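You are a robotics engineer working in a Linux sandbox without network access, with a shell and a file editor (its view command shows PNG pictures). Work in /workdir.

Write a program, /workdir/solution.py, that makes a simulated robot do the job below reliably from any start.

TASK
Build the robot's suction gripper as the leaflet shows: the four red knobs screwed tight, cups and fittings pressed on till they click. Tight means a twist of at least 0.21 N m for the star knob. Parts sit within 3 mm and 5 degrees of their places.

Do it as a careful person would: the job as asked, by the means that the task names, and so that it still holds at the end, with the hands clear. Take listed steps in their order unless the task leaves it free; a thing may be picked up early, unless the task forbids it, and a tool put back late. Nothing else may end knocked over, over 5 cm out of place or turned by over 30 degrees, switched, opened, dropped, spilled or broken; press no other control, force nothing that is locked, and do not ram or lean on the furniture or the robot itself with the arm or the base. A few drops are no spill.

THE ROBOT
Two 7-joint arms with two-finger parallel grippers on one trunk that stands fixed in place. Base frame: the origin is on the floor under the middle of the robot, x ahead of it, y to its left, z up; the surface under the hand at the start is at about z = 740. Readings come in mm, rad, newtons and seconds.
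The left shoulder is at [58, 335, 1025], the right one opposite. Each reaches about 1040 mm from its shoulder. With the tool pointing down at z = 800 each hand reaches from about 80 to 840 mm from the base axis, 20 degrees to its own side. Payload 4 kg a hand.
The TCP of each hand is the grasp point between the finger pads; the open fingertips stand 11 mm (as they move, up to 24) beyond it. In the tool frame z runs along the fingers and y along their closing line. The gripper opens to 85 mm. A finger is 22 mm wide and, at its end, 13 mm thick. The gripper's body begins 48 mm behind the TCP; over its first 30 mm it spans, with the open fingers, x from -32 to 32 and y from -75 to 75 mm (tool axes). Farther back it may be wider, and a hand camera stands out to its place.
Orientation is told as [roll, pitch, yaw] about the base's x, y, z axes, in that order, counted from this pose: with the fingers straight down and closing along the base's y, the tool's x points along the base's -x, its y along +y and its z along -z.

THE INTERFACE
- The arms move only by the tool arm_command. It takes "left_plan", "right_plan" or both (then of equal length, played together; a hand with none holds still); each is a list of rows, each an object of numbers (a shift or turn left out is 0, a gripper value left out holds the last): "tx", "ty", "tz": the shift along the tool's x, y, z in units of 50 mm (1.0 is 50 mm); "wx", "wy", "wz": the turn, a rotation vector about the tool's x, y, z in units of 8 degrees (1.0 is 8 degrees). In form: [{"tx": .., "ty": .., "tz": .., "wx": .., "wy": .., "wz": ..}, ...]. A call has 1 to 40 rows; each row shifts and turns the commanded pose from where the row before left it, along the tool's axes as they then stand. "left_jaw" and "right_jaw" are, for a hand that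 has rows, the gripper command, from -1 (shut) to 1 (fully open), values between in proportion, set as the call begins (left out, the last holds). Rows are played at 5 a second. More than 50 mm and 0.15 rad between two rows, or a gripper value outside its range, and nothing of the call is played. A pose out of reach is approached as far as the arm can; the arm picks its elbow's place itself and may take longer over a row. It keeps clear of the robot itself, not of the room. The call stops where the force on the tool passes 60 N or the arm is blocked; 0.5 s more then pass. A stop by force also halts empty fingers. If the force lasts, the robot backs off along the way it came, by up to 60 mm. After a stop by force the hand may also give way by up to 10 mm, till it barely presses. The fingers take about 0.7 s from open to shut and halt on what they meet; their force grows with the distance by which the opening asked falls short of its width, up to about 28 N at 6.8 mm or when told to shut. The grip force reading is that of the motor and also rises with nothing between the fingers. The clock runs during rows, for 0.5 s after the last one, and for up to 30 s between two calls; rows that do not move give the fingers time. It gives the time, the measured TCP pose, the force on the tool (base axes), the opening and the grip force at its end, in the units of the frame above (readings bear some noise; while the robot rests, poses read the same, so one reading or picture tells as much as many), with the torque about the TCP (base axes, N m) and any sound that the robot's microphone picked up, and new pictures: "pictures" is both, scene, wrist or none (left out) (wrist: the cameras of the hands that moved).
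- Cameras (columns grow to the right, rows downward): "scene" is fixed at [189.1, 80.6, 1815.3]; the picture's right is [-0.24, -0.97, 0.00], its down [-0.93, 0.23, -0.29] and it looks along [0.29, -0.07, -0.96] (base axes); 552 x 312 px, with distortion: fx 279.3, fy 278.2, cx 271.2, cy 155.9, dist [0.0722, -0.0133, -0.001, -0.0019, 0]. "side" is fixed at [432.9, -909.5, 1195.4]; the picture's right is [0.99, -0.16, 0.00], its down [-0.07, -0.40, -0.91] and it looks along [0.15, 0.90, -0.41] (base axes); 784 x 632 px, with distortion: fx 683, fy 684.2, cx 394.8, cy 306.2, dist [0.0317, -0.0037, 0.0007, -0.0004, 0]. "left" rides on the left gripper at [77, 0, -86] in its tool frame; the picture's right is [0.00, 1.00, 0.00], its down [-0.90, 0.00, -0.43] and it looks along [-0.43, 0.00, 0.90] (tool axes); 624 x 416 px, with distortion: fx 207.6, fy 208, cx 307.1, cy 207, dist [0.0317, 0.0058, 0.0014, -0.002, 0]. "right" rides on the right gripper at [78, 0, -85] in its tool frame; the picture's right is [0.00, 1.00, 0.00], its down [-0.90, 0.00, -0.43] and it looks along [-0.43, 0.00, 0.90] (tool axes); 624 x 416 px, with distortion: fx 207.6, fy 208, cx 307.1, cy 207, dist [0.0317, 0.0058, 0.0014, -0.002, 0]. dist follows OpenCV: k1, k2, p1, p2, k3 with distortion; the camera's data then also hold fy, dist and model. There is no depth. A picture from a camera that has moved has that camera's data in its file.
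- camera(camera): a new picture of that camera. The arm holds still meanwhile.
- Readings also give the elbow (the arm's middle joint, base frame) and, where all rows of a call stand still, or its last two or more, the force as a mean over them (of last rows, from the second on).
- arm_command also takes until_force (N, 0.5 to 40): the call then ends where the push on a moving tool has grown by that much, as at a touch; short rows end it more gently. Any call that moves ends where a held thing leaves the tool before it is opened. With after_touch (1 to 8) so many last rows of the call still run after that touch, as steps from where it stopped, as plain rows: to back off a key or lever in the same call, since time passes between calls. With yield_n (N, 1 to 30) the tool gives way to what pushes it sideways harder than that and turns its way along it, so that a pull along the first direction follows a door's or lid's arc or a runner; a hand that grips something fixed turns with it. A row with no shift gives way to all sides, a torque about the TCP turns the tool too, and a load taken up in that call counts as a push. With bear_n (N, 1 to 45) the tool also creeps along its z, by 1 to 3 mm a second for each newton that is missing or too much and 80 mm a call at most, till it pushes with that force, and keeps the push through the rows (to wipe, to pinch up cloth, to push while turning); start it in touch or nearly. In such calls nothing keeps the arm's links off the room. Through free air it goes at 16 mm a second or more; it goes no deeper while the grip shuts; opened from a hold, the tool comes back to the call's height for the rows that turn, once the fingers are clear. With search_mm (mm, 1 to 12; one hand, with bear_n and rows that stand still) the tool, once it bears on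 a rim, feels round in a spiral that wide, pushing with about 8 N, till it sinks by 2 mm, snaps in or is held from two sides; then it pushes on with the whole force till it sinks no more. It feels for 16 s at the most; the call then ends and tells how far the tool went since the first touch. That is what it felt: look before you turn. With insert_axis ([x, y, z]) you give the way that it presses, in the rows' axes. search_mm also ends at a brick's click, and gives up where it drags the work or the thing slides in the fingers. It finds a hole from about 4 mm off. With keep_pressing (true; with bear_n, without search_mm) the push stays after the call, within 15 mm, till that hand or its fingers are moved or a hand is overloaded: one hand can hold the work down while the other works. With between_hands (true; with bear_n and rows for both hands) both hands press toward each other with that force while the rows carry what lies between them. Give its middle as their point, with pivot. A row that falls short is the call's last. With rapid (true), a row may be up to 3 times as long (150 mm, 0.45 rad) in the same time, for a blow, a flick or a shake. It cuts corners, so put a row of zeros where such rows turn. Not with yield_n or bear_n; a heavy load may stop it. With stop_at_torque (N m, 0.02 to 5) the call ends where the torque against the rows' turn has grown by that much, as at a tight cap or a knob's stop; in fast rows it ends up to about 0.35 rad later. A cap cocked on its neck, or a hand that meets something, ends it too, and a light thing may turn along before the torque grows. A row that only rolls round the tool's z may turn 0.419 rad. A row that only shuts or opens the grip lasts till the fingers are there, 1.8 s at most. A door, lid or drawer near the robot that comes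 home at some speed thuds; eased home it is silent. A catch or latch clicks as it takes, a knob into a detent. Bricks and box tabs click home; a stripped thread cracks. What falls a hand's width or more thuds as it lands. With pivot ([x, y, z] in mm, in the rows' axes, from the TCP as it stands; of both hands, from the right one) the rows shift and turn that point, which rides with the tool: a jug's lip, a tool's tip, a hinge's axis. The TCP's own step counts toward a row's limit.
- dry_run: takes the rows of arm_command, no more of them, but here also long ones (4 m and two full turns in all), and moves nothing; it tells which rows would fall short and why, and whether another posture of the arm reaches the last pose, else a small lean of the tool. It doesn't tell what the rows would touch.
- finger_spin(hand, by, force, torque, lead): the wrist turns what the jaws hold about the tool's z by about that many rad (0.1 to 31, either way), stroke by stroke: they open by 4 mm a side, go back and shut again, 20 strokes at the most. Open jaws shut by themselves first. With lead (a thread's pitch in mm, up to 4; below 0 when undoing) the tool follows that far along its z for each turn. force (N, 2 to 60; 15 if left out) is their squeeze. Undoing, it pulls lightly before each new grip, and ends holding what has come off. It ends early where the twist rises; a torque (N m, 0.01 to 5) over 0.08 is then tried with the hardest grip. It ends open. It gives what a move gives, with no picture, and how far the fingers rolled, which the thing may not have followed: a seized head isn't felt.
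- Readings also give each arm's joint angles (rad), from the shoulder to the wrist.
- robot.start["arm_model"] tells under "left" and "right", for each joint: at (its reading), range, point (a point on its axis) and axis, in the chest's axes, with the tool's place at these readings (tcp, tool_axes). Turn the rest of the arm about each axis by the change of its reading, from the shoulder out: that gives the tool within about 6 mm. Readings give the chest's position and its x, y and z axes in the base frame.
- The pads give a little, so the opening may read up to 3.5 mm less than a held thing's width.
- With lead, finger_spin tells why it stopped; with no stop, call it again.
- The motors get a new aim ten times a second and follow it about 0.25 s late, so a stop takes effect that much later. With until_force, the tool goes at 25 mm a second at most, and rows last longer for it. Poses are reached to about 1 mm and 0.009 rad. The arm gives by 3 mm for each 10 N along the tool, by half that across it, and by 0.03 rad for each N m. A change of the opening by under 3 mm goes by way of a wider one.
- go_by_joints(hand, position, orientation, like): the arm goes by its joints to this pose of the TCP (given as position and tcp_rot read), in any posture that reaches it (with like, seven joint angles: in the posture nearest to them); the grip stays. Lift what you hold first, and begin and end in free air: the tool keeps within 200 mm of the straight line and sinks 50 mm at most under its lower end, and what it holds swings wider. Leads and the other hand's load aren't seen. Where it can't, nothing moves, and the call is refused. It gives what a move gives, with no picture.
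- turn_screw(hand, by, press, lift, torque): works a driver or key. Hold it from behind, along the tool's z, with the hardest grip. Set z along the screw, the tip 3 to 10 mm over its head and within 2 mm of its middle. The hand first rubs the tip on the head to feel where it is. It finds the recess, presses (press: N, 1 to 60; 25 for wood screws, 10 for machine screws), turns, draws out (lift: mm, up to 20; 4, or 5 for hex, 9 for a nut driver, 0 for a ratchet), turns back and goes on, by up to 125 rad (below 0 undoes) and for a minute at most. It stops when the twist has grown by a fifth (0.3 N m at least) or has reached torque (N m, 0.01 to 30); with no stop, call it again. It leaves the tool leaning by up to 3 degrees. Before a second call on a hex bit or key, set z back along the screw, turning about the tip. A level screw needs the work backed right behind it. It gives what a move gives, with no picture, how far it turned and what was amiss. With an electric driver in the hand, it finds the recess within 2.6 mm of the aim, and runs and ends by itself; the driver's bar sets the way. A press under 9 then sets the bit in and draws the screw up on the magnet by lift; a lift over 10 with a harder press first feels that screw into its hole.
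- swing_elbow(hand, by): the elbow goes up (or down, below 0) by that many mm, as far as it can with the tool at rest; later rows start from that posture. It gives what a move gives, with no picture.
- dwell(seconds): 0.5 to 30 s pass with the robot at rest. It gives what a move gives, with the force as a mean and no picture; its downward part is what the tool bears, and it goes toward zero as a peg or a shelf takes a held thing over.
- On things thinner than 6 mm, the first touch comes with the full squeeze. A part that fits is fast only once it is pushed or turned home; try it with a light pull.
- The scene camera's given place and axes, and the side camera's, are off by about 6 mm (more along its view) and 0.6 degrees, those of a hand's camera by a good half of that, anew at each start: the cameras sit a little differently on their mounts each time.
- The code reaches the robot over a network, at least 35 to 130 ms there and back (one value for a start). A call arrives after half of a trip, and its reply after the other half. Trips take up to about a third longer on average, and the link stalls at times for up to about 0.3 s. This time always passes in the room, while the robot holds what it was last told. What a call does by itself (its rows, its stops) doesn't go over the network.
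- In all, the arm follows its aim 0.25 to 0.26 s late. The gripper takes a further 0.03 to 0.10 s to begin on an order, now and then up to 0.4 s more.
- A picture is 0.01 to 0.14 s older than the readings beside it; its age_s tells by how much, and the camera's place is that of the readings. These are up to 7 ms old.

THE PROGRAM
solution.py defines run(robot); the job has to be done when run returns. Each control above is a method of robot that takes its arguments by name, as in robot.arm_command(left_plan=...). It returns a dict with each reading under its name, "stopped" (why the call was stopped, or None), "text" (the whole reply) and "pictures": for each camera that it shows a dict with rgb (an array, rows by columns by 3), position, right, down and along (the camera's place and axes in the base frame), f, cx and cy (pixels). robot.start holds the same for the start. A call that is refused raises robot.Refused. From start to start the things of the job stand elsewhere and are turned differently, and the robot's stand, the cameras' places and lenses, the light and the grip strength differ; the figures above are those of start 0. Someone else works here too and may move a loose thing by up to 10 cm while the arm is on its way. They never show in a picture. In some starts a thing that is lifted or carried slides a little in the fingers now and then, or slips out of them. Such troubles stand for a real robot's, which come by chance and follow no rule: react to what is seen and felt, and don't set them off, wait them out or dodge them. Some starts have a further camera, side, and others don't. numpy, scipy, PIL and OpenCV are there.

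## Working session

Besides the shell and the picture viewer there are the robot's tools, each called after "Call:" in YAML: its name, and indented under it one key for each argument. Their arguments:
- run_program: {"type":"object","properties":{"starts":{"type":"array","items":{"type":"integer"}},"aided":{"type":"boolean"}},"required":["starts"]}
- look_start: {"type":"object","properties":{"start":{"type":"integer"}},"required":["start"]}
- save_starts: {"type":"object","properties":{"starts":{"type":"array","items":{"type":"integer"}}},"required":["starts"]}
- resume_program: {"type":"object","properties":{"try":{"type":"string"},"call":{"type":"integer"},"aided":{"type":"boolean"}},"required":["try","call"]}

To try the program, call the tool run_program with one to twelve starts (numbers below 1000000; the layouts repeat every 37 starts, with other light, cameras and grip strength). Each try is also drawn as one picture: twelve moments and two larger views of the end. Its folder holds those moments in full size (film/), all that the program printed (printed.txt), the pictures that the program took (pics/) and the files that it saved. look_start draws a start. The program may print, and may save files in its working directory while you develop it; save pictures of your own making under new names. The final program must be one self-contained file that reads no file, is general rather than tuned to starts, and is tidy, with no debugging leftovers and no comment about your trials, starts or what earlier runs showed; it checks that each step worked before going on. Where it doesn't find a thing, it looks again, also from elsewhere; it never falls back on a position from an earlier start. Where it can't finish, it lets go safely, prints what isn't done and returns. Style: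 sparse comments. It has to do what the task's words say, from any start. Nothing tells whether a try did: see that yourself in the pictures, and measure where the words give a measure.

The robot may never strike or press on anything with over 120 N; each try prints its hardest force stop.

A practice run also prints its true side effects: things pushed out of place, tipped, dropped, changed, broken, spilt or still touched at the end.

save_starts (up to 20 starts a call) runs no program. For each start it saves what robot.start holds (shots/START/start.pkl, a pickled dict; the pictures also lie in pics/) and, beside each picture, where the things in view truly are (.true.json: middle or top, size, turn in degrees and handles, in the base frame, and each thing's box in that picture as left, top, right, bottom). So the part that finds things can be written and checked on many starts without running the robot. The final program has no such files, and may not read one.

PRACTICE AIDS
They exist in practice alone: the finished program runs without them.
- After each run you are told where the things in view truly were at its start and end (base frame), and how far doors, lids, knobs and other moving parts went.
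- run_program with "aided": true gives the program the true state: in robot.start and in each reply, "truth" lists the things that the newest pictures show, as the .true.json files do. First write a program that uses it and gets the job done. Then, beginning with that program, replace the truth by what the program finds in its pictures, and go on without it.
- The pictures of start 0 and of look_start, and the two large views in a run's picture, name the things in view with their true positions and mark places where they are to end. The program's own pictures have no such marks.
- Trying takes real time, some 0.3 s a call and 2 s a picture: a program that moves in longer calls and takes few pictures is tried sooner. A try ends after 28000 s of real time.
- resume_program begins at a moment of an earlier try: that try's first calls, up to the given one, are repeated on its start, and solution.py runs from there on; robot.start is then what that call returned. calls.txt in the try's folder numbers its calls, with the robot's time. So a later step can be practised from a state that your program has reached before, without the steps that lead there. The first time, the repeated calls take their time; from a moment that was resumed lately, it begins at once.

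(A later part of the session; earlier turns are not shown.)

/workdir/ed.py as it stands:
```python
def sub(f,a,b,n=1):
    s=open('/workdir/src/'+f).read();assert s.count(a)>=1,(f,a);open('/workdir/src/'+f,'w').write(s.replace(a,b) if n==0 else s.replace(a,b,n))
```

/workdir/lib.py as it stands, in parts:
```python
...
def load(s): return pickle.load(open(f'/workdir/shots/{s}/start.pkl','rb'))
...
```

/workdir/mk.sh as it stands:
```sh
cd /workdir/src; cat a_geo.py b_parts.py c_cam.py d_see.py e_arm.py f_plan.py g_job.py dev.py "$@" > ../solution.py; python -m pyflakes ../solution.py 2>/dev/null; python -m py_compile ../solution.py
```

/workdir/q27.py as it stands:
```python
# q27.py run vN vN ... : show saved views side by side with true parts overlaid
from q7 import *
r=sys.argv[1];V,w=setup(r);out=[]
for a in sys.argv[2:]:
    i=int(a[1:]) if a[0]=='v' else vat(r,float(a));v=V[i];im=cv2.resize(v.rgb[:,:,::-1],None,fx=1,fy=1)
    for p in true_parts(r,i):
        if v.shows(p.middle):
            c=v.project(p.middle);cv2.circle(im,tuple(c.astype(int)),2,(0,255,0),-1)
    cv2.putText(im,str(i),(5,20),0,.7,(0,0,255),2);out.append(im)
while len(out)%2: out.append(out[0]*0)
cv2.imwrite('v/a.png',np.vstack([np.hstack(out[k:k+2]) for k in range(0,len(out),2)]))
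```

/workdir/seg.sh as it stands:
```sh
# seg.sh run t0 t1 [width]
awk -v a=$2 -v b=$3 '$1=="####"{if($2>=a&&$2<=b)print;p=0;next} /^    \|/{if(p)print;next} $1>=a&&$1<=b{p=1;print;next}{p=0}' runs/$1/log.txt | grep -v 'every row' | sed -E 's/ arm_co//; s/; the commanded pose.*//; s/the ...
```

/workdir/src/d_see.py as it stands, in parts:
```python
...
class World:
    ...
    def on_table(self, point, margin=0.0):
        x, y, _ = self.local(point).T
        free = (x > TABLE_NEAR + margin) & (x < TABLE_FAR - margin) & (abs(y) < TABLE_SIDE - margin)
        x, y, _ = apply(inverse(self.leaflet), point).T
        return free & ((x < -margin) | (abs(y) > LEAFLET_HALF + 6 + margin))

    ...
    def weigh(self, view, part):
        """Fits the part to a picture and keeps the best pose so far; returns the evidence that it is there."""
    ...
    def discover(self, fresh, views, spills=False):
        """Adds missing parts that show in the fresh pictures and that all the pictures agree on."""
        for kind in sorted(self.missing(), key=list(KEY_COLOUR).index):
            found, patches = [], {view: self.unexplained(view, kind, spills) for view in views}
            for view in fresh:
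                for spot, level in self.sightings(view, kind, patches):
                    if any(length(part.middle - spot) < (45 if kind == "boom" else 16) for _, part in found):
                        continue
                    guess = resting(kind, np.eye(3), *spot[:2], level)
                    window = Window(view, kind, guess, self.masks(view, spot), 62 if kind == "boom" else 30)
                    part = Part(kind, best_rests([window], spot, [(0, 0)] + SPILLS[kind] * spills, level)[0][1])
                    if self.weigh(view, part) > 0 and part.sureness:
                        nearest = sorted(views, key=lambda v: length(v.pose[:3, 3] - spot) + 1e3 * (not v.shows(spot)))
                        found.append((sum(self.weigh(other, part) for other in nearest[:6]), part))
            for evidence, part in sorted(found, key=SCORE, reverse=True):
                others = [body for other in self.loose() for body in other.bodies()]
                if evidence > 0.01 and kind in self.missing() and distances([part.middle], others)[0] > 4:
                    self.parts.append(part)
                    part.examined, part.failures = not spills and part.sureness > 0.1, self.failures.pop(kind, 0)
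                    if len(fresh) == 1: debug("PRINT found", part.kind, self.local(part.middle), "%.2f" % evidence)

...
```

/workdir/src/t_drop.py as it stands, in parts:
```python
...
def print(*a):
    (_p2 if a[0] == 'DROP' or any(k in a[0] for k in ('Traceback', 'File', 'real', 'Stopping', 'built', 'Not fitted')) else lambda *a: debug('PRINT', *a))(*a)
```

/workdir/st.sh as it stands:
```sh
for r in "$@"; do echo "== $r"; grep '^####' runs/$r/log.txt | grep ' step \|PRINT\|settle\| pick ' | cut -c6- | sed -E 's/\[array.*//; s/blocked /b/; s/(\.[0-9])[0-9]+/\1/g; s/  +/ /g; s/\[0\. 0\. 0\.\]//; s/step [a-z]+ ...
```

```bash
cd /workdir; python - <<'EOF'
from ed import sub
sub('d_see.py','if self.weigh(view, part) > 0 and part.sureness:','if self.weigh(view, part) > 0 and part.sureness and self.on_table(part.middle):')
EOF
sh mk.sh
```

```text
(no output)
```

Call:
run_program:
  starts: [169,170,171,172,173,174,175,176,177,178,179,180]
  aided: true

```text
start 169: the program ran to its end; ended at 1566 s after 679 calls; force stops 0; side effects: none; picture: runs/030_start169/film.png
truly, at the start (base frame, mm): gripper boom middle [522.0, 350.0, 755.0], turned 131.0 degrees; gripper boom middle [597.0, 474.0, 755.0], turned -155.0 degrees; gripper boom middle [775.0, 77.0, 755.0], turned 79.0 degrees; gripper boom middle [672.0, 234.0, 755.0], turned -78.0 degrees; star knob middle [770.0, 233.0, 750.0], turned -61.0 degrees; bellows cup middle [703.0, 8.0, 755.0], turned 82.0 degrees; star knob middle [547.0, 246.0, 750.0], turned 170.0 degrees; bellows cup middle [669.0, -394.0, 755.0], turned 151.0 degrees; star knob middle [780.0, -67.0, 750.0], turned -66.0 degrees; bellows cup middle [537.0, -56.0, 755.0], turned 162.0 degrees; star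 knob middle [706.0, 108.0, 750.0], turned 112.0 degrees; bellows cup middle [634.0, -145.0, 755.0], turned -30.0 degrees; vacuum filter middle [518.0, -267.0, 761.0], turned -127.0 degrees; vacuum ejector middle [458.0, -134.0, 760.0], turned 74.0 degrees; exhaust silencer middle [479.0, -22.0, 759.0], turned -108.0 degrees; panel sensor middle [584.0, -243.0, 763.0], turned 61.0 degrees
truly, at the end (base frame, mm): gripper boom middle [690.0, -79.0, 815.0], turned -45.0 degrees; gripper boom middle [531.0, 79.0, 815.0], turned 135.0 degrees; gripper boom middle [531.0, -79.0, 815.0], turned -135.0 degrees; gripper boom middle [688.0, 79.0, 815.0], turned 45.0 degrees; star knob middle [663.0, 53.0, 826.0], turned -8.0 degrees; bellows cup middle [716.0, 107.0, 836.0], turned 58.0 degrees; star knob middle [557.0, 53.0, 826.0], turned -144.0 degrees; bellows cup middle [504.0, 106.0, 836.0], turned -149.0 degrees; star knob middle [663.0, -53.0, 826.0], turned -8.0 degrees; bellows cup middle [504.0, -107.0, 836.0], turned 161.0 degrees; star knob middle [557.0, -53.0, 826.0], turned 161.0 degrees; bellows cup middle [718.0, -107.0, 836.0], turned -60.0 degrees; vacuum filter middle [670.0, 0.0, 821.0], turned -112.0 degrees; vacuum ejector middle [610.0, 0.0, 821.0], turned -90.0 degrees; exhaust silencer middle [610.0, -18.0, 851.0], turned -50.0 degrees; panel sensor middle [550.0, 0.0, 824.0], turned 104.0 degrees
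the boom slipped out of the fingers; trying again.
the ejector is not as it was; trying again.
the cup caught on something; trying again.
The gripper is built.
real 1510 sim 1566 cpu 195

start 170: the program ran to its end; ended at 1868 s after 642 calls; force stops 0; side effects: none; picture: runs/030_start170/film.png
truly, at the start (base frame, mm): gripper boom middle [378.0, 66.0, 755.0], turned 133.0 degrees; gripper boom middle [414.0, 222.0, 755.0], turned -115.0 degrees; gripper boom middle [759.0, 301.0, 755.0], turned -147.0 degrees; gripper boom middle [430.0, 479.0, 755.0], turned -128.0 degrees; star knob middle [532.0, 455.0, 750.0], turned 2.0 degrees; bellows cup middle [346.0, -122.0, 755.0], turned -55.0 degrees; star knob middle [591.0, -3.0, 750.0], turned -91.0 degrees; bellows cup middle [727.0, -210.0, 755.0], turned 27.0 degrees; star knob middle [678.0, -27.0, 750.0], turned -91.0 degrees; bellows cup middle [454.0, -84.0, 755.0], turned -91.0 degrees; star knob middle [727.0, 48.0, 750.0], turned 104.0 degrees; bellows cup middle [445.0, -377.0, 755.0], turned 65.0 degrees; vacuum filter middle [723.0, -73.0, 761.0], turned -87.0 degrees; vacuum ejector middle [447.0, -272.0, 760.0], turned -146.0 degrees; exhaust silencer middle [591.0, -150.0, 759.0], turned -91.0 degrees; panel sensor middle [683.0, -343.0, 763.0], turned 105.0 degrees
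truly, at the end (base frame, mm): gripper boom middle [590.0, 79.0, 815.0], turned 45.0 degrees; gripper boom middle [431.0, 79.0, 815.0], turned 135.0 degrees; gripper boom middle [430.0, -79.0, 815.0], turned -135.0 degrees; gripper boom middle [590.0, -79.0, 815.0], turned -45.0 degrees; star knob middle [457.0, 53.0, 826.0], turned 46.0 degrees; bellows cup middle [346.0, -122.0, 755.0], turned -55.0 degrees; star knob middle [591.0, -5.0, 750.0], turned -90.0 degrees; bellows cup middle [727.0, -210.0, 755.0], turned 27.0 degrees; star knob middle [563.0, 53.0, 826.0], turned 73.0 degrees; bellows cup middle [575.0, -250.0, 755.0], turned -136.0 degrees; star knob middle [563.0, -53.0, 826.0], turned -122.0 degrees; bellows cup middle [445.0, -377.0, 755.0], turned 65.0 degrees; vacuum filter middle [723.0, -73.0, 761.0], turned -87.0 degrees; vacuum ejector middle [447.0, -272.0, 760.0], turned -146.0 degrees; exhaust silencer middle [591.0, -150.0, 759.0], turned -91.0 degrees; panel sensor middle [683.0, -343.0, 763.0], turned 105.0 degrees
the boom did not get behind the knob; trying again.
the boom slipped out of the fingers; trying again.
the boom did not get behind the knob; trying again.
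the boom is not as it was; trying again.
the boom slid in the fingers; trying again.
the boom slipped out of the fingers; trying again.
the knob cannot be got at; trying again.
the knob cannot be got at; trying again.
the knob cannot be got at; trying again.
the knob cannot be got at; trying again.
the knob cannot be got at; trying again.
the knob cannot be got at; trying again.
the knob cannot be got at; trying again.
the knob cannot be got at; trying again.
the knob cannot be got at; trying again.
the knob cannot be got at; trying again.
the knob cannot be got at; trying again.
the knob cannot be got at; trying again.
the knob cannot be got at; trying again.
the knob cannot be got at; trying again.
the knob cannot be got at; trying again.
the knob cannot be got at; trying again.
the knob cannot be got at; trying again.
the knob cannot be got at; trying again.
the knob cannot be got at; trying again.
the knob cannot be got at; trying again.
Stopping: too many attempts have failed.
Not fitted: knob, cup, cup, cup, cup, filter, ejector, silencer, sensor.
real 1912 sim 1868 cpu 547

start 171: the program ran to its end; ended at 1756 s after 821 calls; force stops 0; side effects: none; picture: runs/030_start171/film.png
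truly, at the start (base frame, mm): gripper boom middle [392.0, 221.0, 755.0], turned -91.0 degrees; gripper boom middle [562.0, 171.0, 755.0], turned 91.0 degrees; gripper boom middle [662.0, 368.0, 755.0], turned 86.0 degrees; gripper boom middle [432.0, 360.0, 755.0], turned -79.0 degrees; star knob middle [459.0, 476.0, 750.0], turned -8.0 degrees; bellows cup middle [503.0, 93.0, 755.0], turned 137.0 degrees; star knob middle [673.0, 185.0, 750.0], turned -51.0 degrees; bellows cup middle [367.0, -195.0, 755.0], turned -124.0 degrees; star knob middle [702.0, 124.0, 750.0], turned -16.0 degrees; bellows cup middle [501.0, -86.0, 755.0], turned 108.0 degrees; star knob middle [681.0, -147.0, 750.0], turned 132.0 degrees; bellows cup middle [509.0, -184.0, 755.0], turned 8.0 degrees; vacuum filter middle [650.0, -201.0, 761.0], turned -54.0 degrees; vacuum ejector middle [686.0, -326.0, 760.0], turned -20.0 degrees; exhaust silencer middle [520.0, -352.0, 759.0], turned -132.0 degrees; panel sensor middle [431.0, -184.0, 763.0], turned -38.0 degrees
truly, at the end (base frame, mm): gripper boom middle [590.0, 79.0, 815.0], turned 45.0 degrees; gripper boom middle [430.0, -79.0, 815.0], turned -135.0 degrees; gripper boom middle [590.0, -80.0, 815.0], turned -45.0 degrees; gripper boom middle [431.0, 78.0, 815.0], turned 135.0 degrees; star knob middle [457.0, -53.0, 826.0], turned 176.0 degrees; bellows cup middle [403.0, -107.0, 836.0], turned -23.0 degrees; star knob middle [457.0, 53.0, 826.0], turned -6.0 degrees; bellows cup middle [403.0, 106.0, 836.0], turned -94.0 degrees; star knob middle [563.0, 53.0, 826.0], turned 64.0 degrees; bellows cup middle [617.0, -108.0, 836.0], turned 93.0 degrees; star knob middle [563.0, -53.0, 826.0], turned -114.0 degrees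; bellows cup middle [617.0, 107.0, 836.0], turned 38.0 degrees; vacuum filter middle [570.0, 0.0, 821.0], turned -49.0 degrees; vacuum ejector middle [510.0, 0.0, 821.0], turned -90.0 degrees; exhaust silencer middle [510.0, -18.0, 851.0], turned -85.0 degrees; panel sensor middle [450.0, 0.0, 824.0], turned -53.0 degrees
the boom slipped out of the fingers; trying again.
the knob slipped out of the fingers; trying again.
the cup slipped out of the fingers; trying again.
the filter slid in the fingers; trying again.
the filter slipped out of the fingers.
The gripper is built.
real 1603 sim 1756 cpu 186

start 172: the program ran to its end; ended at 1138 s after 502 calls; force stops 0; side effects: none; picture: runs/030_start172/film.png
truly, at the start (base frame, mm): gripper boom middle [538.0, 432.0, 755.0], turned 84.0 degrees; gripper boom middle [324.0, 349.0, 755.0], turned -56.0 degrees; gripper boom middle [342.0, 233.0, 755.0], turned 37.0 degrees; gripper boom middle [596.0, 304.0, 755.0], turned 26.0 degrees; star knob middle [271.0, 157.0, 750.0], turned -127.0 degrees; bellows cup middle [451.0, -62.0, 755.0], turned -13.0 degrees; star knob middle [625.0, -8.0, 750.0], turned -170.0 degrees; bellows cup middle [533.0, -143.0, 755.0], turned 91.0 degrees; star knob middle [498.0, 276.0, 750.0], turned 104.0 degrees; bellows cup middle [585.0, -289.0, 755.0], turned -97.0 degrees; star knob middle [319.0, 499.0, 750.0], turned -13.0 degrees; bellows cup middle [277.0, -124.0, 755.0], turned 26.0 degrees; vacuum filter middle [533.0, 83.0, 761.0], turned 49.0 degrees; vacuum ejector middle [391.0, -156.0, 760.0], turned 1.0 degrees; exhaust silencer middle [365.0, -287.0, 759.0], turned -104.0 degrees; panel sensor middle [431.0, -203.0, 763.0],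 turned 172.0 degrees
truly, at the end (base frame, mm): gripper boom middle [330.0, 179.0, 815.0], turned 135.0 degrees; gripper boom middle [488.0, 21.0, 815.0], turned -45.0 degrees; gripper boom middle [331.0, 21.0, 815.0], turned -135.0 degrees; gripper boom middle [488.0, 179.0, 815.0], turned 45.0 degrees; star knob middle [357.0, 153.0, 826.0], turned 3.0 degrees; bellows cup middle [516.0, 207.0, 836.0], turned 48.0 degrees; star knob middle [463.0, 47.0, 826.0], turned -92.0 degrees; bellows cup middle [516.0, -7.0, 836.0], turned 106.0 degrees; star knob middle [463.0, 153.0, 826.0], turned -121.0 degrees; bellows cup middle [304.0, -6.0, 836.0], turned -52.0 degrees; star knob middle [357.0, 47.0, 826.0], turned -14.0 degrees; bellows cup middle [303.0, 207.0, 836.0], turned 71.0 degrees; vacuum filter middle [470.0, 100.0, 821.0], turned 94.0 degrees; vacuum ejector middle [410.0, 100.0, 821.0], turned -90.0 degrees; exhaust silencer middle [410.0, 82.0, 851.0], turned -73.0 degrees; panel sensor middle [350.0, 100.0, 824.0], turned -172.0 degrees
the boom is not as it was; trying again.
The gripper is built.
real 1122 sim 1138 cpu 90

start 173: the program ran to its end; ended at 1356 s after 618 calls; force stops 0; side effects: none; picture: runs/030_start173/film.png
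truly, at the start (base frame, mm): gripper boom middle [435.0, 237.0, 755.0], turned 36.0 degrees; gripper boom middle [616.0, 225.0, 755.0], turned 104.0 degrees; gripper boom middle [734.0, 203.0, 755.0], turned -42.0 degrees; gripper boom middle [543.0, 95.0, 755.0], turned 164.0 degrees; star knob middle [452.0, 36.0, 750.0], turned -131.0 degrees; bellows cup middle [464.0, -343.0, 755.0], turned -69.0 degrees; star knob middle [773.0, -32.0, 750.0], turned 36.0 degrees; bellows cup middle [462.0, -75.0, 755.0], turned -83.0 degrees; bellows cup middle [556.0, -248.0, 755.0], turned -70.0 degrees; star knob middle [442.0, 155.0, 750.0], turned 74.0 degrees; bellows cup middle [479.0, -230.0, 755.0], turned -131.0 degrees; vacuum filter middle [737.0, -475.0, 761.0], turned -103.0 degrees; vacuum ejector middle [543.0, -478.0, 760.0], turned 50.0 degrees; exhaust silencer middle [461.0, -285.0, 759.0], turned 116.0 degrees; panel sensor middle [719.0, -418.0, 763.0], turned -30.0 degrees
truly, at the end (base frame, mm): gripper boom middle [639.0, -179.0, 815.0], turned -45.0 degrees; gripper boom middle [482.0, -179.0, 815.0], turned -135.0 degrees; gripper boom middle [639.0, -21.0, 815.0], turned 45.0 degrees; gripper boom middle [480.0, -21.0, 815.0], turned 135.0 degrees; star knob middle [507.0, -47.0, 826.0], turned -34.0 degrees; bellows cup middle [453.0, 6.0, 836.0], turned -55.0 degrees; star knob middle [613.0, -47.0, 826.0], turned 167.0 degrees; bellows cup middle [666.0, 6.0, 836.0], turned -53.0 degrees; star knob middle [613.0, -153.0, 826.0], turned -169.0 degrees; bellows cup middle [667.0, -206.0, 836.0], turned -115.0 degrees; star knob middle [507.0, -153.0, 826.0], turned 125.0 degrees; bellows cup middle [454.0, -207.0, 836.0], turned -131.0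 degrees; vacuum filter middle [620.0, -100.0, 821.0], turned -28.0 degrees; vacuum ejector middle [560.0, -100.0, 821.0], turned -90.0 degrees; exhaust silencer middle [560.0, -118.0, 851.0], turned 103.0 degrees; panel sensor middle [500.0, -100.0, 824.0], turned 15.0 degrees
the boom is not as it was; trying again.
The gripper is built.
real 1269 sim 1356 cpu 109

start 174: the program ran to its end; ended at 1390 s after 653 calls; force stops 0; side effects: none; picture: runs/030_start174/film.png
truly, at the start (base frame, mm): gripper boom middle [364.0, 475.0, 755.0], turned -54.0 degrees; gripper boom middle [489.0, 425.0, 755.0], turned 108.0 degrees; gripper boom middle [509.0, 233.0, 755.0], turned -10.0 degrees; gripper boom middle [710.0, 374.0, 755.0], turned 144.0 degrees; star knob middle [407.0, 158.0, 750.0], turned -50.0 degrees; bellows cup middle [776.0, -224.0, 755.0], turned -63.0 degrees; star knob middle [368.0, 305.0, 750.0], turned -91.0 degrees; bellows cup middle [422.0, 21.0, 755.0], turned -152.0 degrees; star knob middle [607.0, 219.0, 750.0], turned 62.0 degrees; bellows cup middle [535.0, -95.0, 755.0], turned -56.0 degrees; star knob middle [361.0, 225.0, 750.0], turned 175.0 degrees; bellows cup middle [599.0, -266.0, 755.0], turned -107.0 degrees; vacuum filter middle [638.0, -76.0, 761.0], turned -96.0 degrees; vacuum ejector middle [642.0, -167.0, 760.0], turned -161.0 degrees; exhaust silencer middle [410.0, -185.0, 759.0], turned 151.0 degrees; panel sensor middle [357.0, -424.0, 763.0], turned -128.0 degrees
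truly, at the end (base frame, mm): gripper boom middle [431.0, -29.0, 815.0], turned -135.0 degrees; gripper boom middle [432.0, 129.0, 815.0], turned 135.0 degrees; gripper boom middle [589.0, 129.0, 815.0], turned 45.0 degrees; gripper boom middle [588.0, -29.0, 815.0], turned -45.0 degrees; star knob middle [457.0, -3.0, 826.0], turned 56.0 degrees; bellows cup middle [616.0, -57.0, 836.0], turned -168.0 degrees; star knob middle [457.0, 103.0, 826.0], turned -8.0 degrees; bellows cup middle [404.0, 157.0, 836.0], turned -135.0 degrees; star knob middle [563.0, 103.0, 826.0], turned 177.0 degrees; bellows cup middle [616.0, 156.0, 836.0], turned 4.0 degrees; star knob middle [563.0, -3.0, 826.0], turned -117.0 degrees; bellows cup middle [403.0, -56.0, 836.0], turned -9.0 degrees; vacuum filter middle [570.0, 50.0, 821.0], turned -66.0 degrees; vacuum ejector middle [510.0, 50.0, 821.0], turned -89.0 degrees; exhaust silencer middle [510.0, 32.0, 851.0], turned 167.0 degrees; panel sensor middle [450.0, 50.0, 824.0], turned -68.0 degrees
the boom did not stay in its place; trying again.
the cup slipped out of the fingers; trying again.
The gripper is built.
real 1346 sim 1390 cpu 131

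start 175: the program ran to its end; ended at 1198 s after 540 calls; force stops 0; side effects: none; picture: runs/030_start175/film.png
truly, at the start (base frame, mm): gripper boom middle [410.0, 302.0, 755.0], turned 16.0 degrees; gripper boom middle [458.0, 512.0, 755.0], turned 48.0 degrees; gripper boom middle [355.0, 538.0, 755.0], turned 94.0 degrees; gripper boom middle [668.0, 389.0, 755.0], turned -76.0 degrees; star knob middle [557.0, 343.0, 750.0], turned -61.0 degrees; bellows cup middle [568.0, 48.0, 755.0], turned -116.0 degrees; star knob middle [388.0, -58.0, 750.0], turned 7.0 degrees; bellows cup middle [550.0, -32.0, 755.0], turned 44.0 degrees; star knob middle [626.0, 232.0, 750.0], turned 136.0 degrees; bellows cup middle [528.0, 173.0, 755.0], turned -11.0 degrees; star knob middle [360.0, 422.0, 750.0], turned 164.0 degrees; bellows cup middle [366.0, 230.0, 755.0], turned -157.0 degrees; vacuum filter middle [292.0, -128.0, 761.0], turned -141.0 degrees; vacuum ejector middle [290.0, 96.0, 760.0], turned 86.0 degrees; exhaust silencer middle [461.0, -65.0, 759.0], turned 45.0 degrees; panel sensor middle [461.0, -355.0, 763.0], turned 129.0 degrees
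truly, at the end (base frame, mm): gripper boom middle [488.0, 179.0, 815.0], turned 45.0 degrees; gripper boom middle [489.0, 21.0, 815.0], turned -45.0 degrees; gripper boom middle [331.0, 179.0, 815.0], turned 135.0 degrees; gripper boom middle [331.0, 21.0, 815.0], turned -135.0 degrees; star knob middle [357.0, 47.0, 826.0], turned 106.0 degrees; bellows cup middle [304.0, -6.0, 836.0], turned -71.0 degrees; star knob middle [463.0, 47.0, 826.0], turned 108.0 degrees; bellows cup middle [517.0, -7.0, 836.0], turned 43.0 degrees; star knob middle [463.0, 153.0, 826.0], turned -108.0 degrees; bellows cup middle [304.0, 206.0, 836.0], turned -41.0 degrees; star knob middle [357.0, 153.0, 826.0], turned -129.0 degrees; bellows cup middle [516.0, 207.0, 836.0], turned -82.0 degrees; vacuum filter middle [470.0, 100.0, 821.0], turned -126.0 degrees; vacuum ejector middle [410.0, 100.0, 821.0], turned -90.0 degrees; exhaust silencer middle [410.0, 82.0, 851.0], turned 77.0 degrees; panel sensor middle [350.0, 100.0, 824.0], turned 174.0 degrees
the boom is not as it was; trying again.
the knob was not gripped; trying again.
The gripper is built.
real 1122 sim 1198 cpu 90

start 176: the program ran to its end; ended at 1452 s after 656 calls; force stops 0; side effects: none; picture: runs/030_start176/film.png
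truly, at the start (base frame, mm): gripper boom middle [469.0, 149.0, 755.0], turned -100.0 degrees; gripper boom middle [602.0, 389.0, 755.0], turned 40.0 degrees; gripper boom middle [738.0, 127.0, 755.0], turned 81.0 degrees; gripper boom middle [650.0, 224.0, 755.0], turned 4.0 degrees; star knob middle [563.0, 86.0, 750.0], turned 12.0 degrees; bellows cup middle [698.0, -170.0, 755.0], turned -149.0 degrees; star knob middle [439.0, 338.0, 750.0], turned 130.0 degrees; bellows cup middle [463.0, -406.0, 755.0], turned 140.0 degrees; star knob middle [769.0, -3.0, 750.0], turned 148.0 degrees; bellows cup middle [411.0, -8.0, 755.0], turned -55.0 degrees; star knob middle [679.0, -35.0, 750.0], turned 7.0 degrees; bellows cup middle [510.0, -270.0, 755.0], turned -26.0 degrees; vacuum filter middle [574.0, -209.0, 761.0], turned 44.0 degrees; vacuum ejector middle [583.0, -484.0, 760.0], turned -52.0 degrees; exhaust silencer middle [520.0, -487.0, 759.0], turned -169.0 degrees; panel sensor middle [418.0, -322.0, 763.0], turned 101.0 degrees
truly, at the end (base frame, mm): gripper boom middle [639.0, -130.0, 815.0], turned -45.0 degrees; gripper boom middle [481.0, 29.0, 815.0], turned 135.0 degrees; gripper boom middle [481.0, -129.0, 815.0], turned -135.0 degrees; gripper boom middle [639.0, 29.0, 815.0], turned 45.0 degrees; star knob middle [613.0, 3.0, 826.0], turned 167.0 degrees; bellows cup middle [667.0, -157.0, 836.0], turned -135.0 degrees; star knob middle [507.0, 3.0, 826.0], turned -172.0 degrees; bellows cup middle [453.0, 56.0, 836.0], turned -161.0 degrees; star knob middle [613.0, -103.0, 826.0], turned -138.0 degrees; bellows cup middle [667.0, 57.0, 836.0], turned -85.0 degrees; star knob middle [507.0, -103.0, 826.0], turned 88.0 degrees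; bellows cup middle [454.0, -156.0, 836.0], turned 24.0 degrees; vacuum filter middle [620.0, -50.0, 821.0], turned 44.0 degrees; vacuum ejector middle [560.0, -50.0, 821.0], turned -90.0 degrees; exhaust silencer middle [560.0, -68.0, 851.0], turned -122.0 degrees; panel sensor middle [500.0, -50.0, 824.0], turned 131.0 degrees
the knob is not as it was; trying again.
the knob was not gripped; trying again.
the boom slipped out of the fingers; trying again.
the cup slipped out of the fingers; trying again.
The gripper is built.
real 1361 sim 1452 cpu 130

start 177: the program ran to its end; ended at 2200 s after 919 calls; force stops 0; side effects: none; picture: runs/030_start177/film.png
truly, at the start (base frame, mm): gripper boom middle [276.0, 152.0, 755.0], turned -50.0 degrees; gripper boom middle [418.0, 341.0, 755.0], turned -79.0 degrees; gripper boom middle [571.0, 286.0, 755.0], turned 90.0 degrees; gripper boom middle [543.0, 92.0, 755.0], turned -17.0 degrees; star knob middle [343.0, 435.0, 750.0], turned 75.0 degrees; bellows cup middle [431.0, -222.0, 755.0], turned 47.0 degrees; star knob middle [420.0, 125.0, 750.0], turned 118.0 degrees; bellows cup middle [362.0, -137.0, 755.0], turned 23.0 degrees; star knob middle [582.0, -37.0, 750.0], turned 25.0 degrees; bellows cup middle [273.0, -18.0, 755.0], turned -49.0 degrees; star knob middle [500.0, 407.0, 750.0], turned 119.0 degrees; bellows cup middle [260.0, -130.0, 755.0], turned -145.0 degrees; vacuum filter middle [448.0, -123.0, 761.0], turned 179.0 degrees; vacuum ejector middle [335.0, -336.0, 760.0], turned 77.0 degrees; exhaust silencer middle [272.0, -192.0, 759.0], turned 174.0 degrees; panel sensor middle [341.0, -81.0, 763.0], turned -82.0 degrees
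truly, at the end (base frame, mm): gripper boom middle [399.0, 275.0, 755.0], turned -45.0 degrees; gripper boom middle [338.0, 88.0, 821.0], turned 119.0 degrees; gripper boom middle [489.0, 79.0, 815.0], turned 45.0 degrees; gripper boom middle [488.0, -79.0, 815.0], turned -45.0 degrees; star knob middle [343.0, 435.0, 750.0], turned 75.0 degrees; bellows cup middle [431.0, -222.0, 755.0], turned 47.0 degrees; star knob middle [420.0, 125.0, 750.0], turned 118.0 degrees; bellows cup middle [362.0, -137.0, 755.0], turned 23.0 degrees; star knob middle [582.0, -37.0, 750.0], turned 25.0 degrees; bellows cup middle [272.0, -14.0, 755.0], turned -52.0 degrees; star knob middle [500.0, 407.0, 750.0], turned 119.0 degrees; bellows cup middle [260.0, -130.0, 755.0], turned -145.0 degrees; vacuum filter middle [448.0, -123.0, 761.0], turned 179.0 degrees; vacuum ejector middle [335.0, -336.0, 760.0], turned 77.0 degrees; exhaust silencer middle [272.0, -192.0, 759.0], turned 174.0 degrees; panel sensor middle [248.0, -275.0, 763.0], turned -123.0 degrees
the sensor is not as it was; trying again.
the sensor caught on something; trying again.
there is no place to set the sensor down.
there is no place to set the sensor down.
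the boom slipped out of the fingers; trying again.
the boom did not stay in its place; trying again.
the boom did not get behind the boom; trying again.
the boom was not gripped; trying again.
the boom was not gripped; trying again.
the boom is not as it was; trying again.
the boom was not gripped; trying again.
the boom was not gripped; trying again.
the boom was not gripped; trying again.
the boom is not as it was; trying again.
the boom is not as it was; trying again.
the boom is not as it was; trying again.
the boom slipped out of the fingers; trying again.
the boom slipped out of the fingers; trying again.
    ^^^^^^^^^^^^^^^^^^^^^^^^^^^^^^^
SystemError: time limit

real 2326 sim 2200 cpu 790

start 178: the program ran to its end; ended at 1174 s after 502 calls; force stops 0; side effects: none; picture: runs/030_start178/film.png
truly, at the start (base frame, mm): gripper boom middle [514.0, 154.0, 755.0], turned -167.0 degrees; gripper boom middle [823.0, 392.0, 755.0], turned -118.0 degrees; gripper boom middle [784.0, 247.0, 755.0], turned -88.0 degrees; gripper boom middle [687.0, 247.0, 755.0], turned -97.0 degrees; star knob middle [508.0, 25.0, 750.0], turned 158.0 degrees; bellows cup middle [565.0, -157.0, 755.0], turned -58.0 degrees; star knob middle [632.0, 404.0, 750.0], turned 7.0 degrees; bellows cup middle [632.0, -281.0, 755.0], turned 105.0 degrees; star knob middle [445.0, 12.0, 750.0], turned -30.0 degrees; bellows cup middle [786.0, -31.0, 755.0], turned -157.0 degrees; star knob middle [619.0, 227.0, 750.0], turned -104.0 degrees; bellows cup middle [646.0, -175.0, 755.0], turned -53.0 degrees; vacuum filter middle [766.0, -267.0, 761.0], turned -86.0 degrees; vacuum ejector middle [495.0, -447.0, 760.0], turned -55.0 degrees; exhaust silencer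 middle [518.0, -353.0, 759.0], turned -46.0 degrees; panel sensor middle [642.0, -415.0, 763.0], turned 149.0 degrees
truly, at the end (base frame, mm): gripper boom middle [688.0, -79.0, 815.0], turned -46.0 degrees; gripper boom middle [531.0, -79.0, 815.0], turned -135.0 degrees; gripper boom middle [531.0, 79.0, 815.0], turned 135.0 degrees; gripper boom middle [689.0, 79.0, 815.0], turned 45.0 degrees; star knob middle [557.0, 53.0, 826.0], turned -106.0 degrees; bellows cup middle [503.0, 106.0, 836.0], turned -87.0 degrees; star knob middle [557.0, -53.0, 826.0], turned 71.0 degrees; bellows cup middle [503.0, -106.0, 836.0], turned 120.0 degrees; star knob middle [663.0, -53.0, 826.0], turned 65.0 degrees; bellows cup middle [717.0, 107.0, 836.0], turned -157.0 degrees; star knob middle [663.0, 53.0, 826.0], turned 5.0 degrees; bellows cup middle [716.0, -107.0, 836.0], turned -54.0 degrees; vacuum filter middle [670.0, 0.0, 821.0], turned -41.0 degrees; vacuum ejector middle [610.0, 0.0, 821.0], turned -90.0 degrees; exhaust silencer middle [610.0, -18.0, 851.0], turned -1.0 degrees; panel sensor middle [550.0, 0.0, 824.0], turned -166.0 degrees
The gripper is built.
real 1072 sim 1174 cpu 80

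start 179: the program ran to its end; ended at 1185 s after 500 calls; force stops 0; side effects: none; picture: runs/030_start179/film.png
truly, at the start (base frame, mm): gripper boom middle [575.0, 325.0, 755.0], turned -97.0 degrees; gripper boom middle [714.0, 149.0, 755.0], turned -79.0 degrees; gripper boom middle [663.0, 416.0, 755.0], turned -31.0 degrees; gripper boom middle [746.0, 299.0, 755.0], turned -35.0 degrees; star knob middle [459.0, -89.0, 750.0], turned 115.0 degrees; bellows cup middle [625.0, -167.0, 755.0], turned -146.0 degrees; star knob middle [442.0, 89.0, 750.0], turned 58.0 degrees; bellows cup middle [670.0, -308.0, 755.0], turned -148.0 degrees; star knob middle [491.0, 210.0, 750.0], turned -19.0 degrees; bellows cup middle [768.0, -104.0, 755.0], turned -34.0 degrees; star knob middle [443.0, 23.0, 750.0], turned 146.0 degrees; bellows cup middle [668.0, -413.0, 755.0], turned 130.0 degrees; vacuum filter middle [587.0, -253.0, 761.0], turned 162.0 degrees; vacuum ejector middle [698.0, -153.0, 760.0], turned 91.0 degrees; exhaust silencer middle [573.0, -402.0, 759.0], turned -45.0 degrees; panel sensor middle [488.0, -298.0, 763.0], turned -93.0 degrees
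truly, at the end (base frame, mm): gripper boom middle [531.0, 79.0, 815.0], turned 135.0 degrees; gripper boom middle [689.0, 79.0, 815.0], turned 45.0 degrees; gripper boom middle [531.0, -79.0, 815.0], turned -135.0 degrees; gripper boom middle [689.0, -79.0, 815.0], turned -45.0 degrees; star knob middle [663.0, -53.0, 826.0], turned -119.0 degrees; bellows cup middle [717.0, 106.0, 836.0], turned -131.0 degrees; star knob middle [557.0, 53.0, 826.0], turned 131.0 degrees; bellows cup middle [503.0, 106.0, 836.0], turned -103.0 degrees; star knob middle [557.0, -53.0, 826.0], turned 69.0 degrees; bellows cup middle [716.0, -107.0, 836.0], turned -19.0 degrees; star knob middle [663.0, 53.0, 826.0], turned -115.0 degrees; bellows cup middle [503.0, -106.0, 836.0], turned 159.0 degrees; vacuum filter middle [670.0, 0.0, 821.0], turned -153.0 degrees; vacuum ejector middle [610.0, 0.0, 821.0], turned -90.0 degrees; exhaust silencer middle [610.0, -18.0, 851.0], turned 0.0 degrees; panel sensor middle [550.0, 0.0, 824.0], turned -62.0 degrees
The gripper is built.
real 1101 sim 1185 cpu 86

start 180: the program ran to its end; ended at 1272 s after 565 calls; force stops 0; side effects: none; picture: runs/030_start180/film.png
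truly, at the start (base frame, mm): gripper boom middle [665.0, 138.0, 755.0], turned 30.0 degrees; gripper boom middle [472.0, 301.0, 755.0], turned -72.0 degrees; gripper boom middle [585.0, 248.0, 755.0], turned -180.0 degrees; gripper boom middle [737.0, 334.0, 755.0], turned 107.0 degrees; star knob middle [760.0, 228.0, 750.0], turned -1.0 degrees; bellows cup middle [699.0, -188.0, 755.0], turned -106.0 degrees; star knob middle [492.0, 172.0, 750.0], turned -15.0 degrees; bellows cup middle [607.0, -454.0, 755.0], turned 153.0 degrees; star knob middle [489.0, -45.0, 750.0], turned -170.0 degrees; bellows cup middle [594.0, -253.0, 755.0], turned -126.0 degrees; star knob middle [475.0, 34.0, 750.0], turned 162.0 degrees; bellows cup middle [468.0, -514.0, 755.0], turned 172.0 degrees; vacuum filter middle [751.0, -355.0, 761.0], turned 114.0 degrees; vacuum ejector middle [515.0, -190.0, 760.0], turned -157.0 degrees; exhaust silencer middle [820.0, -315.0, 759.0], turned 149.0 degrees; panel sensor middle [630.0, -390.0, 763.0], turned 173.0 degrees
truly, at the end (base frame, mm): gripper boom middle [689.0, 30.0, 815.0], turned 45.0 degrees; gripper boom middle [532.0, -129.0, 815.0], turned -135.0 degrees; gripper boom middle [530.0, 29.0, 815.0], turned 135.0 degrees; gripper boom middle [689.0, -129.0, 815.0], turned -45.0 degrees; star knob middle [557.0, -103.0, 826.0], turned 45.0 degrees; bellows cup middle [716.0, -156.0, 836.0], turned -121.0 degrees; star knob middle [663.0, 3.0, 826.0], turned 67.0 degrees; bellows cup middle [503.0, 56.0, 836.0], turned -163.0 degrees; star knob middle [663.0, -103.0, 826.0], turned -56.0 degrees; bellows cup middle [717.0, 57.0, 836.0], turned -111.0 degrees; star knob middle [557.0, 3.0, 826.0], turned -37.0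 degrees; bellows cup middle [504.0, -157.0, 836.0], turned -143.0 degrees; vacuum filter middle [670.0, -50.0, 821.0], turned 175.0 degrees; vacuum ejector middle [610.0, -50.0, 821.0], turned -90.0 degrees; exhaust silencer middle [610.0, -68.0, 851.0], turned -2.0 degrees; panel sensor middle [550.0, -50.0, 824.0], turned -142.0 degrees
the ejector is not as it was; trying again.
The gripper is built.
real 1210 sim 1272 cpu 105
```

```bash
cd /workdir; N=34 sh st.sh 030_start170; N=40 sh st.sh 030_start177
```

```text
== 030_start170
133 PRINT found knob [80.7 -3.5 10. ] 0.3
143 PRINT found cup [-56.0 -83.6 15. ] 0.1
143 > knob [217.5 48.3 10. ] b4 | knob left 1.2/10
175 > boom [-132.5 67.3 9.4 ] b3 | boom left 0.8/0
206 > cup [-56.0 -83.6 15. ] b2 | cup right 4.9/60
247 > knob [80.7 -3.5 10. ] b1 | boom left 6.6/14
309 PRINT the boom did not get behind the knob.
309 > knob [80.7 -3.5 10. ] b1 | boom left 6.6/14
344 PRINT forget boom [163.4 398.1 9.4 ]
344 PRINT the boom slipped out of the fingers.
354 PRINT found boom [167.3 411.3 9.4 ] 0.4
365 PRINT forget knob [140.6 198.6 10. ]
365 settle boom 8445.8 5184.3 8528.6 [0. 0. 1.] [-0. 0.0 1. ] 
383 PRINT found knob [140.5 197.4 10. ] 1.0
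396 settle knob 1608.8 1548.8 1613.1 [0. 0. 1.] [-0. -0.0 1. ] 
396 > knob [81.6 -4.7 10. ] b1 | boom left 4.7/0
450 PRINT the boom did not get behind the knob.
458 settle boom 3989.7 1918.4 5254.4 [0. 0. 1.] [-0.1 0.4 0.8] 
458 > knob [81.6 -4.7 10. ] b1 | boom left 7.0/14
490 PRINT the boom is not as it was.
494 > boom [ 13.2 280.8 9.4] b0 | boom left 1.7/0
523 > boom [248.7 300.7 9.4 ] b0 | boom left 2.0/0
542 PRINT the boom slid in the fingers.
563 settle boom 7364.0 4112.9 7393.0 [0. 0. 1.] [-0. 0.0 1. ] 
563 > boom [ 15.8 274.5 9.4 ] b0 | boom left 0.6/0
591 PRINT forget boom [ 16.2 274.7 9.4 ]
591 PRINT the boom slipped out of the fingers.
603 PRINT found boom [ 21.3 235.7 9.4 ] 0.3
613 settle boom 6467.7 4137.1 6491.6 [0. 0. 1.] [-0.0 0.0 1. ] 
613 > boom [-81.0 478.1 9.4 ] b0 | boom right 8.1/34
662 > boom [167.7 412.3 9.4 ] b0 | boom left 1.4/0
696 > boom [ 22.3 235.4 9.4 ] b0 | boom left 1.1/0
744 > knob [167.8 -26.9 10. ] b0 | knob right 0.3/0
905 > knob [141.4 198.1 10. ] b0 | knob left 0.2/0
== 030_start177
142 PRINT found sensor [-67.9 -80.4 23.5 ] 0.0
149 settle sensor 260.4 39.4 279.5 [0. 0. 1.] [-0.0 -0.0 1. ] 
149 > boom [133.4 91.4 9.4 ] b2 | boom left 0.7/0
182 > sensor [-68.5 -79.3 23.5 ] b1 | sensor left 6.4/60
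195 PRINT the sensor is not as it was.
210 settle sensor 267.7 17.7 290.9 [0. 0. 1.] [-0.0 0.0 1. ] 
210 > sensor [-68.9 -79.8 23.5 ] b1 | sensor left 6.4/60
254 PRINT the sensor caught on something.
254 PRINT there is no place to set the sensor down.
254 PRINT there is no place to set the sensor down.
258 PRINT forget sensor [-69.1 -78.9 23.5]
343 PRINT found sensor [-73.0 -76.1 23.5 ] 0.0
355 settle sensor 338.6 7.1 353.8 [0. 0. 1.] [0.0 0.0 1. ] 
355 > sensor [-72.0 -76.3 23.5 ] b1 | sensor left 5.7/60
431 settle sensor 1199.5 80.7 1236.9 [0. 0. 1.] [-0. 0.1 0.9] 
431 > boom [-132.2 151.4 9.4 ] b0 | boom left 1.1/0
447 PRINT forget boom [-134.1 150.7 9.4 ]
447 PRINT the boom slipped out of the fingers.
453 PRINT found boom [-134.9 151.6 9.4 ] 0.3
465 settle boom 5296.8 3564.4 5315.9 [0. 0. 1.] [-0.0 -0.0 1. ] 
465 > boom [-135.4 150.6 9.4 ] b1 | boom left 0.8/0
513 settle boom 7106.9 4920.8 7140.7 [0. 0. 1.] [-0.0 0.0 1. ] 
513 > boom [160.3 287.9 9.4 ] b0 | boom left 1.8/0
557 > boom [-85.8 274.9 9.4 ] b0 | boom left 1.3/0
606 > boom [ 9.1 340.9 9.4 ] b0 | boom left 1.5/0
650 PRINT forget boom [-79.2 79.2 69.3]
650 PRINT the boom did not stay in its place.
656 PRINT found boom [-107.4 85.4 41.1] 0.1
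672 settle boom 1851.7 1851.7 1858.1 [-0.6 0.7 0. ] [-0.6 0.8 0. ] 
672 > boom [-67.6 65.9 42.5] b1 | boom left 3.3/0
730 PRINT the boom did not get behind the boom.
744 settle boom 6760.9 4525.7 6850.5 [0. 0. 1.] [-0.0 -0.0 1. ] 
744 > boom [-67.6 65.9 42.5] b1
761 PRINT forget knob [ 9.4 125.5 10. ] | boom left 2.2/2
781 PRINT the boom was not gripped.
787 PRINT found knob [ 9.7 125.2 10. ] 0.4
810 settle boom 1110.0 1110.0 1961.8 [0.6 0.7 0. ] [-0.2 -0.7 -0.6] 
834 settle knob 1944.3 1870.7 1984.3 [0. 0. 1.] [-0. -0. 1.] 
834 > boom [142.2 276.5 9.4 ] b2 | boom left 1.0/0
888 settle boom 9916.3 5986.7 10060.1 [0. 0. 1.] [-0. 0.0 1. ] 
```

```bash
cd /workdir; sh seg.sh 030_start170 268 296 150 | head -32; sh seg.sh 030_start170 420 440 150 | grep -v '####' | head -14;
```

```text
#### 268 pick boom left cost 6.6 lean 14 [0. 0. 0.]
269.5 l n1 {'left_jaw': -0.15} p[385.2,165.3,830.6] r[0.005,-0.25,1.134] F[-0.8,0.3,0.1] Tz0.02 w36.0 v30
270.4 l n2 {'pictures': 'wrist'} p[385.2,165.3,830.7] r[0.005,-0.25,1.134] F[-0.3,0.4,-0.4] Tz0.0 w36.0 v30
#### 270 confirm boom 0.82 1.00
271.7 l n1 {} p[387.5,164.9,818.5] r[-0.003,-0.255,1.138] F[0.4,0.1,0.0] Tz0.0 w36.0 v31
274.2 l n5 {'until_force': 6} p[391.7,174.3,771.5] r[-0.004,-0.253,1.136] F[0.0,0.1,-0.7] Tz0.02 w36.0 v31
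275.4 l n1 {'left_jaw': -1.0} p[391.7,174.3,771.7] r[-0.004,-0.255,1.136] F[-0.1,-0.7,-0.1] Tz-0.02 w22.2 v31
276.4 l n2 {'pictures': 'wrist'} p[391.7,174.3,771.7] r[-0.004,-0.255,1.136] F[0.2,-0.4,-0.1] Tz0.02 w22.2 v31
#### 276 in-hand boom match 0.85 [-0.45 -0.    0.12] miss [-2.55 -0.25  2.99]
278.1 l n2 {'until_force': 8} p[391.8,174.7,792.6] r[-0.004,-0.251,1.136] F[-0.1,-0.3,-1.3] Tz0.0 w22.2 v32
285.2 l n32 {} p[706.8,163.6,801.5] r[-0.004,-0.252,-2.32] F[0.7,0.6,-0.1] Tz-0.03 w22.2 v32
286.2 l n2 {'pictures': 'wrist'} p[706.8,163.9,801.3] r[-0.004,-0.252,-2.32] F[0.3,-0.1,-0.7] Tz0.0 w22.2 v32
#### 286 slid boom 2448 -0.5 [22.  21.4 25.4 25.5 34.6 29.2]
#### 286 truth-in-hand (tool axes) [-0.63  0.4   0.2 ]
287.3 l n1 {} p[708.5,160.8,781.2] r[0.005,-0.255,-2.321] F[-0.5,0.6,-0.5] Tz0.04 w22.2 v33
291.9 l n10 {'until_force': 5} p[650.2,97.1,779.9] r[0.007,-0.248,-2.313] F[1.5,-0.5,-1.4] Tz0.18 w22.2 v33
    | stopped in row 10 : TOUCH
295.9 l n9 {'until_force': 6} p[708.3,161.8,779.1] r[0.005,-0.248,-2.316] F[0.1,0.5,-2.0] Tz0.01 w22.2 v33
420.1 l n2 {'pictures': 'wrist'} p[512.4,346.4,769.7] r[-0.002,0.0,2.614] F[-0.5,-0.6,-0.4] Tz-0.04 w22.0 v45
421.7 l n2 {'until_force': 8} p[512.3,346.7,789.3] r[0.0,0.0,2.614] F[0.0,0.8,-1.6] Tz-0.03 w22.0 v46
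426.6 l n21 {} p[708.8,127.8,798.9] r[-0.002,0.0,0.698] F[0.1,0.3,-0.7] Tz0.01 w22.0 v46
427.6 l n2 {'pictures': 'wrist'} p[708.6,127.7,799.2] r[-0.002,0.0,0.698] F[0.3,-0.2,-1.4] Tz-0.01 w22.0 v46
428.8 l n1 {} p[707.1,128.3,779.1] r[-0.002,-0.003,0.69] F[0.6,-0.8,-1.0] Tz0.04 w22.0 v47
433.0 l n9 {'until_force': 5} p[646.9,78.8,780.2] r[-0.002,-0.001,0.693] F[1.5,-0.2,-0.7] Tz0.08 w18.7 v47
    | stopped in row 9 : TOUCH
436.7 l n8 {'until_force': 6} p[707.7,128.4,780.0] r[-0.002,0.002,0.691] F[-0.3,-1.7,4.1] Tz-0.02 w18.7 v47
438.0 l n2 {'until_force': 6} p[707.5,128.7,798.8] r[-0.002,-0.002,0.689] F[-0.1,-1.0,-0.4] Tz-0.01 w18.7 v47
```

```bash
cd /workdir; python q27.py 030_start170 133 427.6 286.2 309 2>&1 | tail -3; grep -n "heard\|TOUCH" runs/030_start170/log.txt | head -3; python - <<'EOF'
import pickle
print(pickle.load(open('/workdir/runs/030_start170/hub.pkl','rb')).round(2))
EOF
```

```text
356:    | heard: thud
[[ 1.0000e+00  0.0000e+00  0.0000e+00  5.1005e+02]
 [-0.0000e+00  1.0000e+00  0.0000e+00  6.0000e-02]
 [ 0.0000e+00  0.0000e+00  1.0000e+00  7.4000e+02]
 [ 0.0000e+00  0.0000e+00  0.0000e+00  1.0000e+00]]
```

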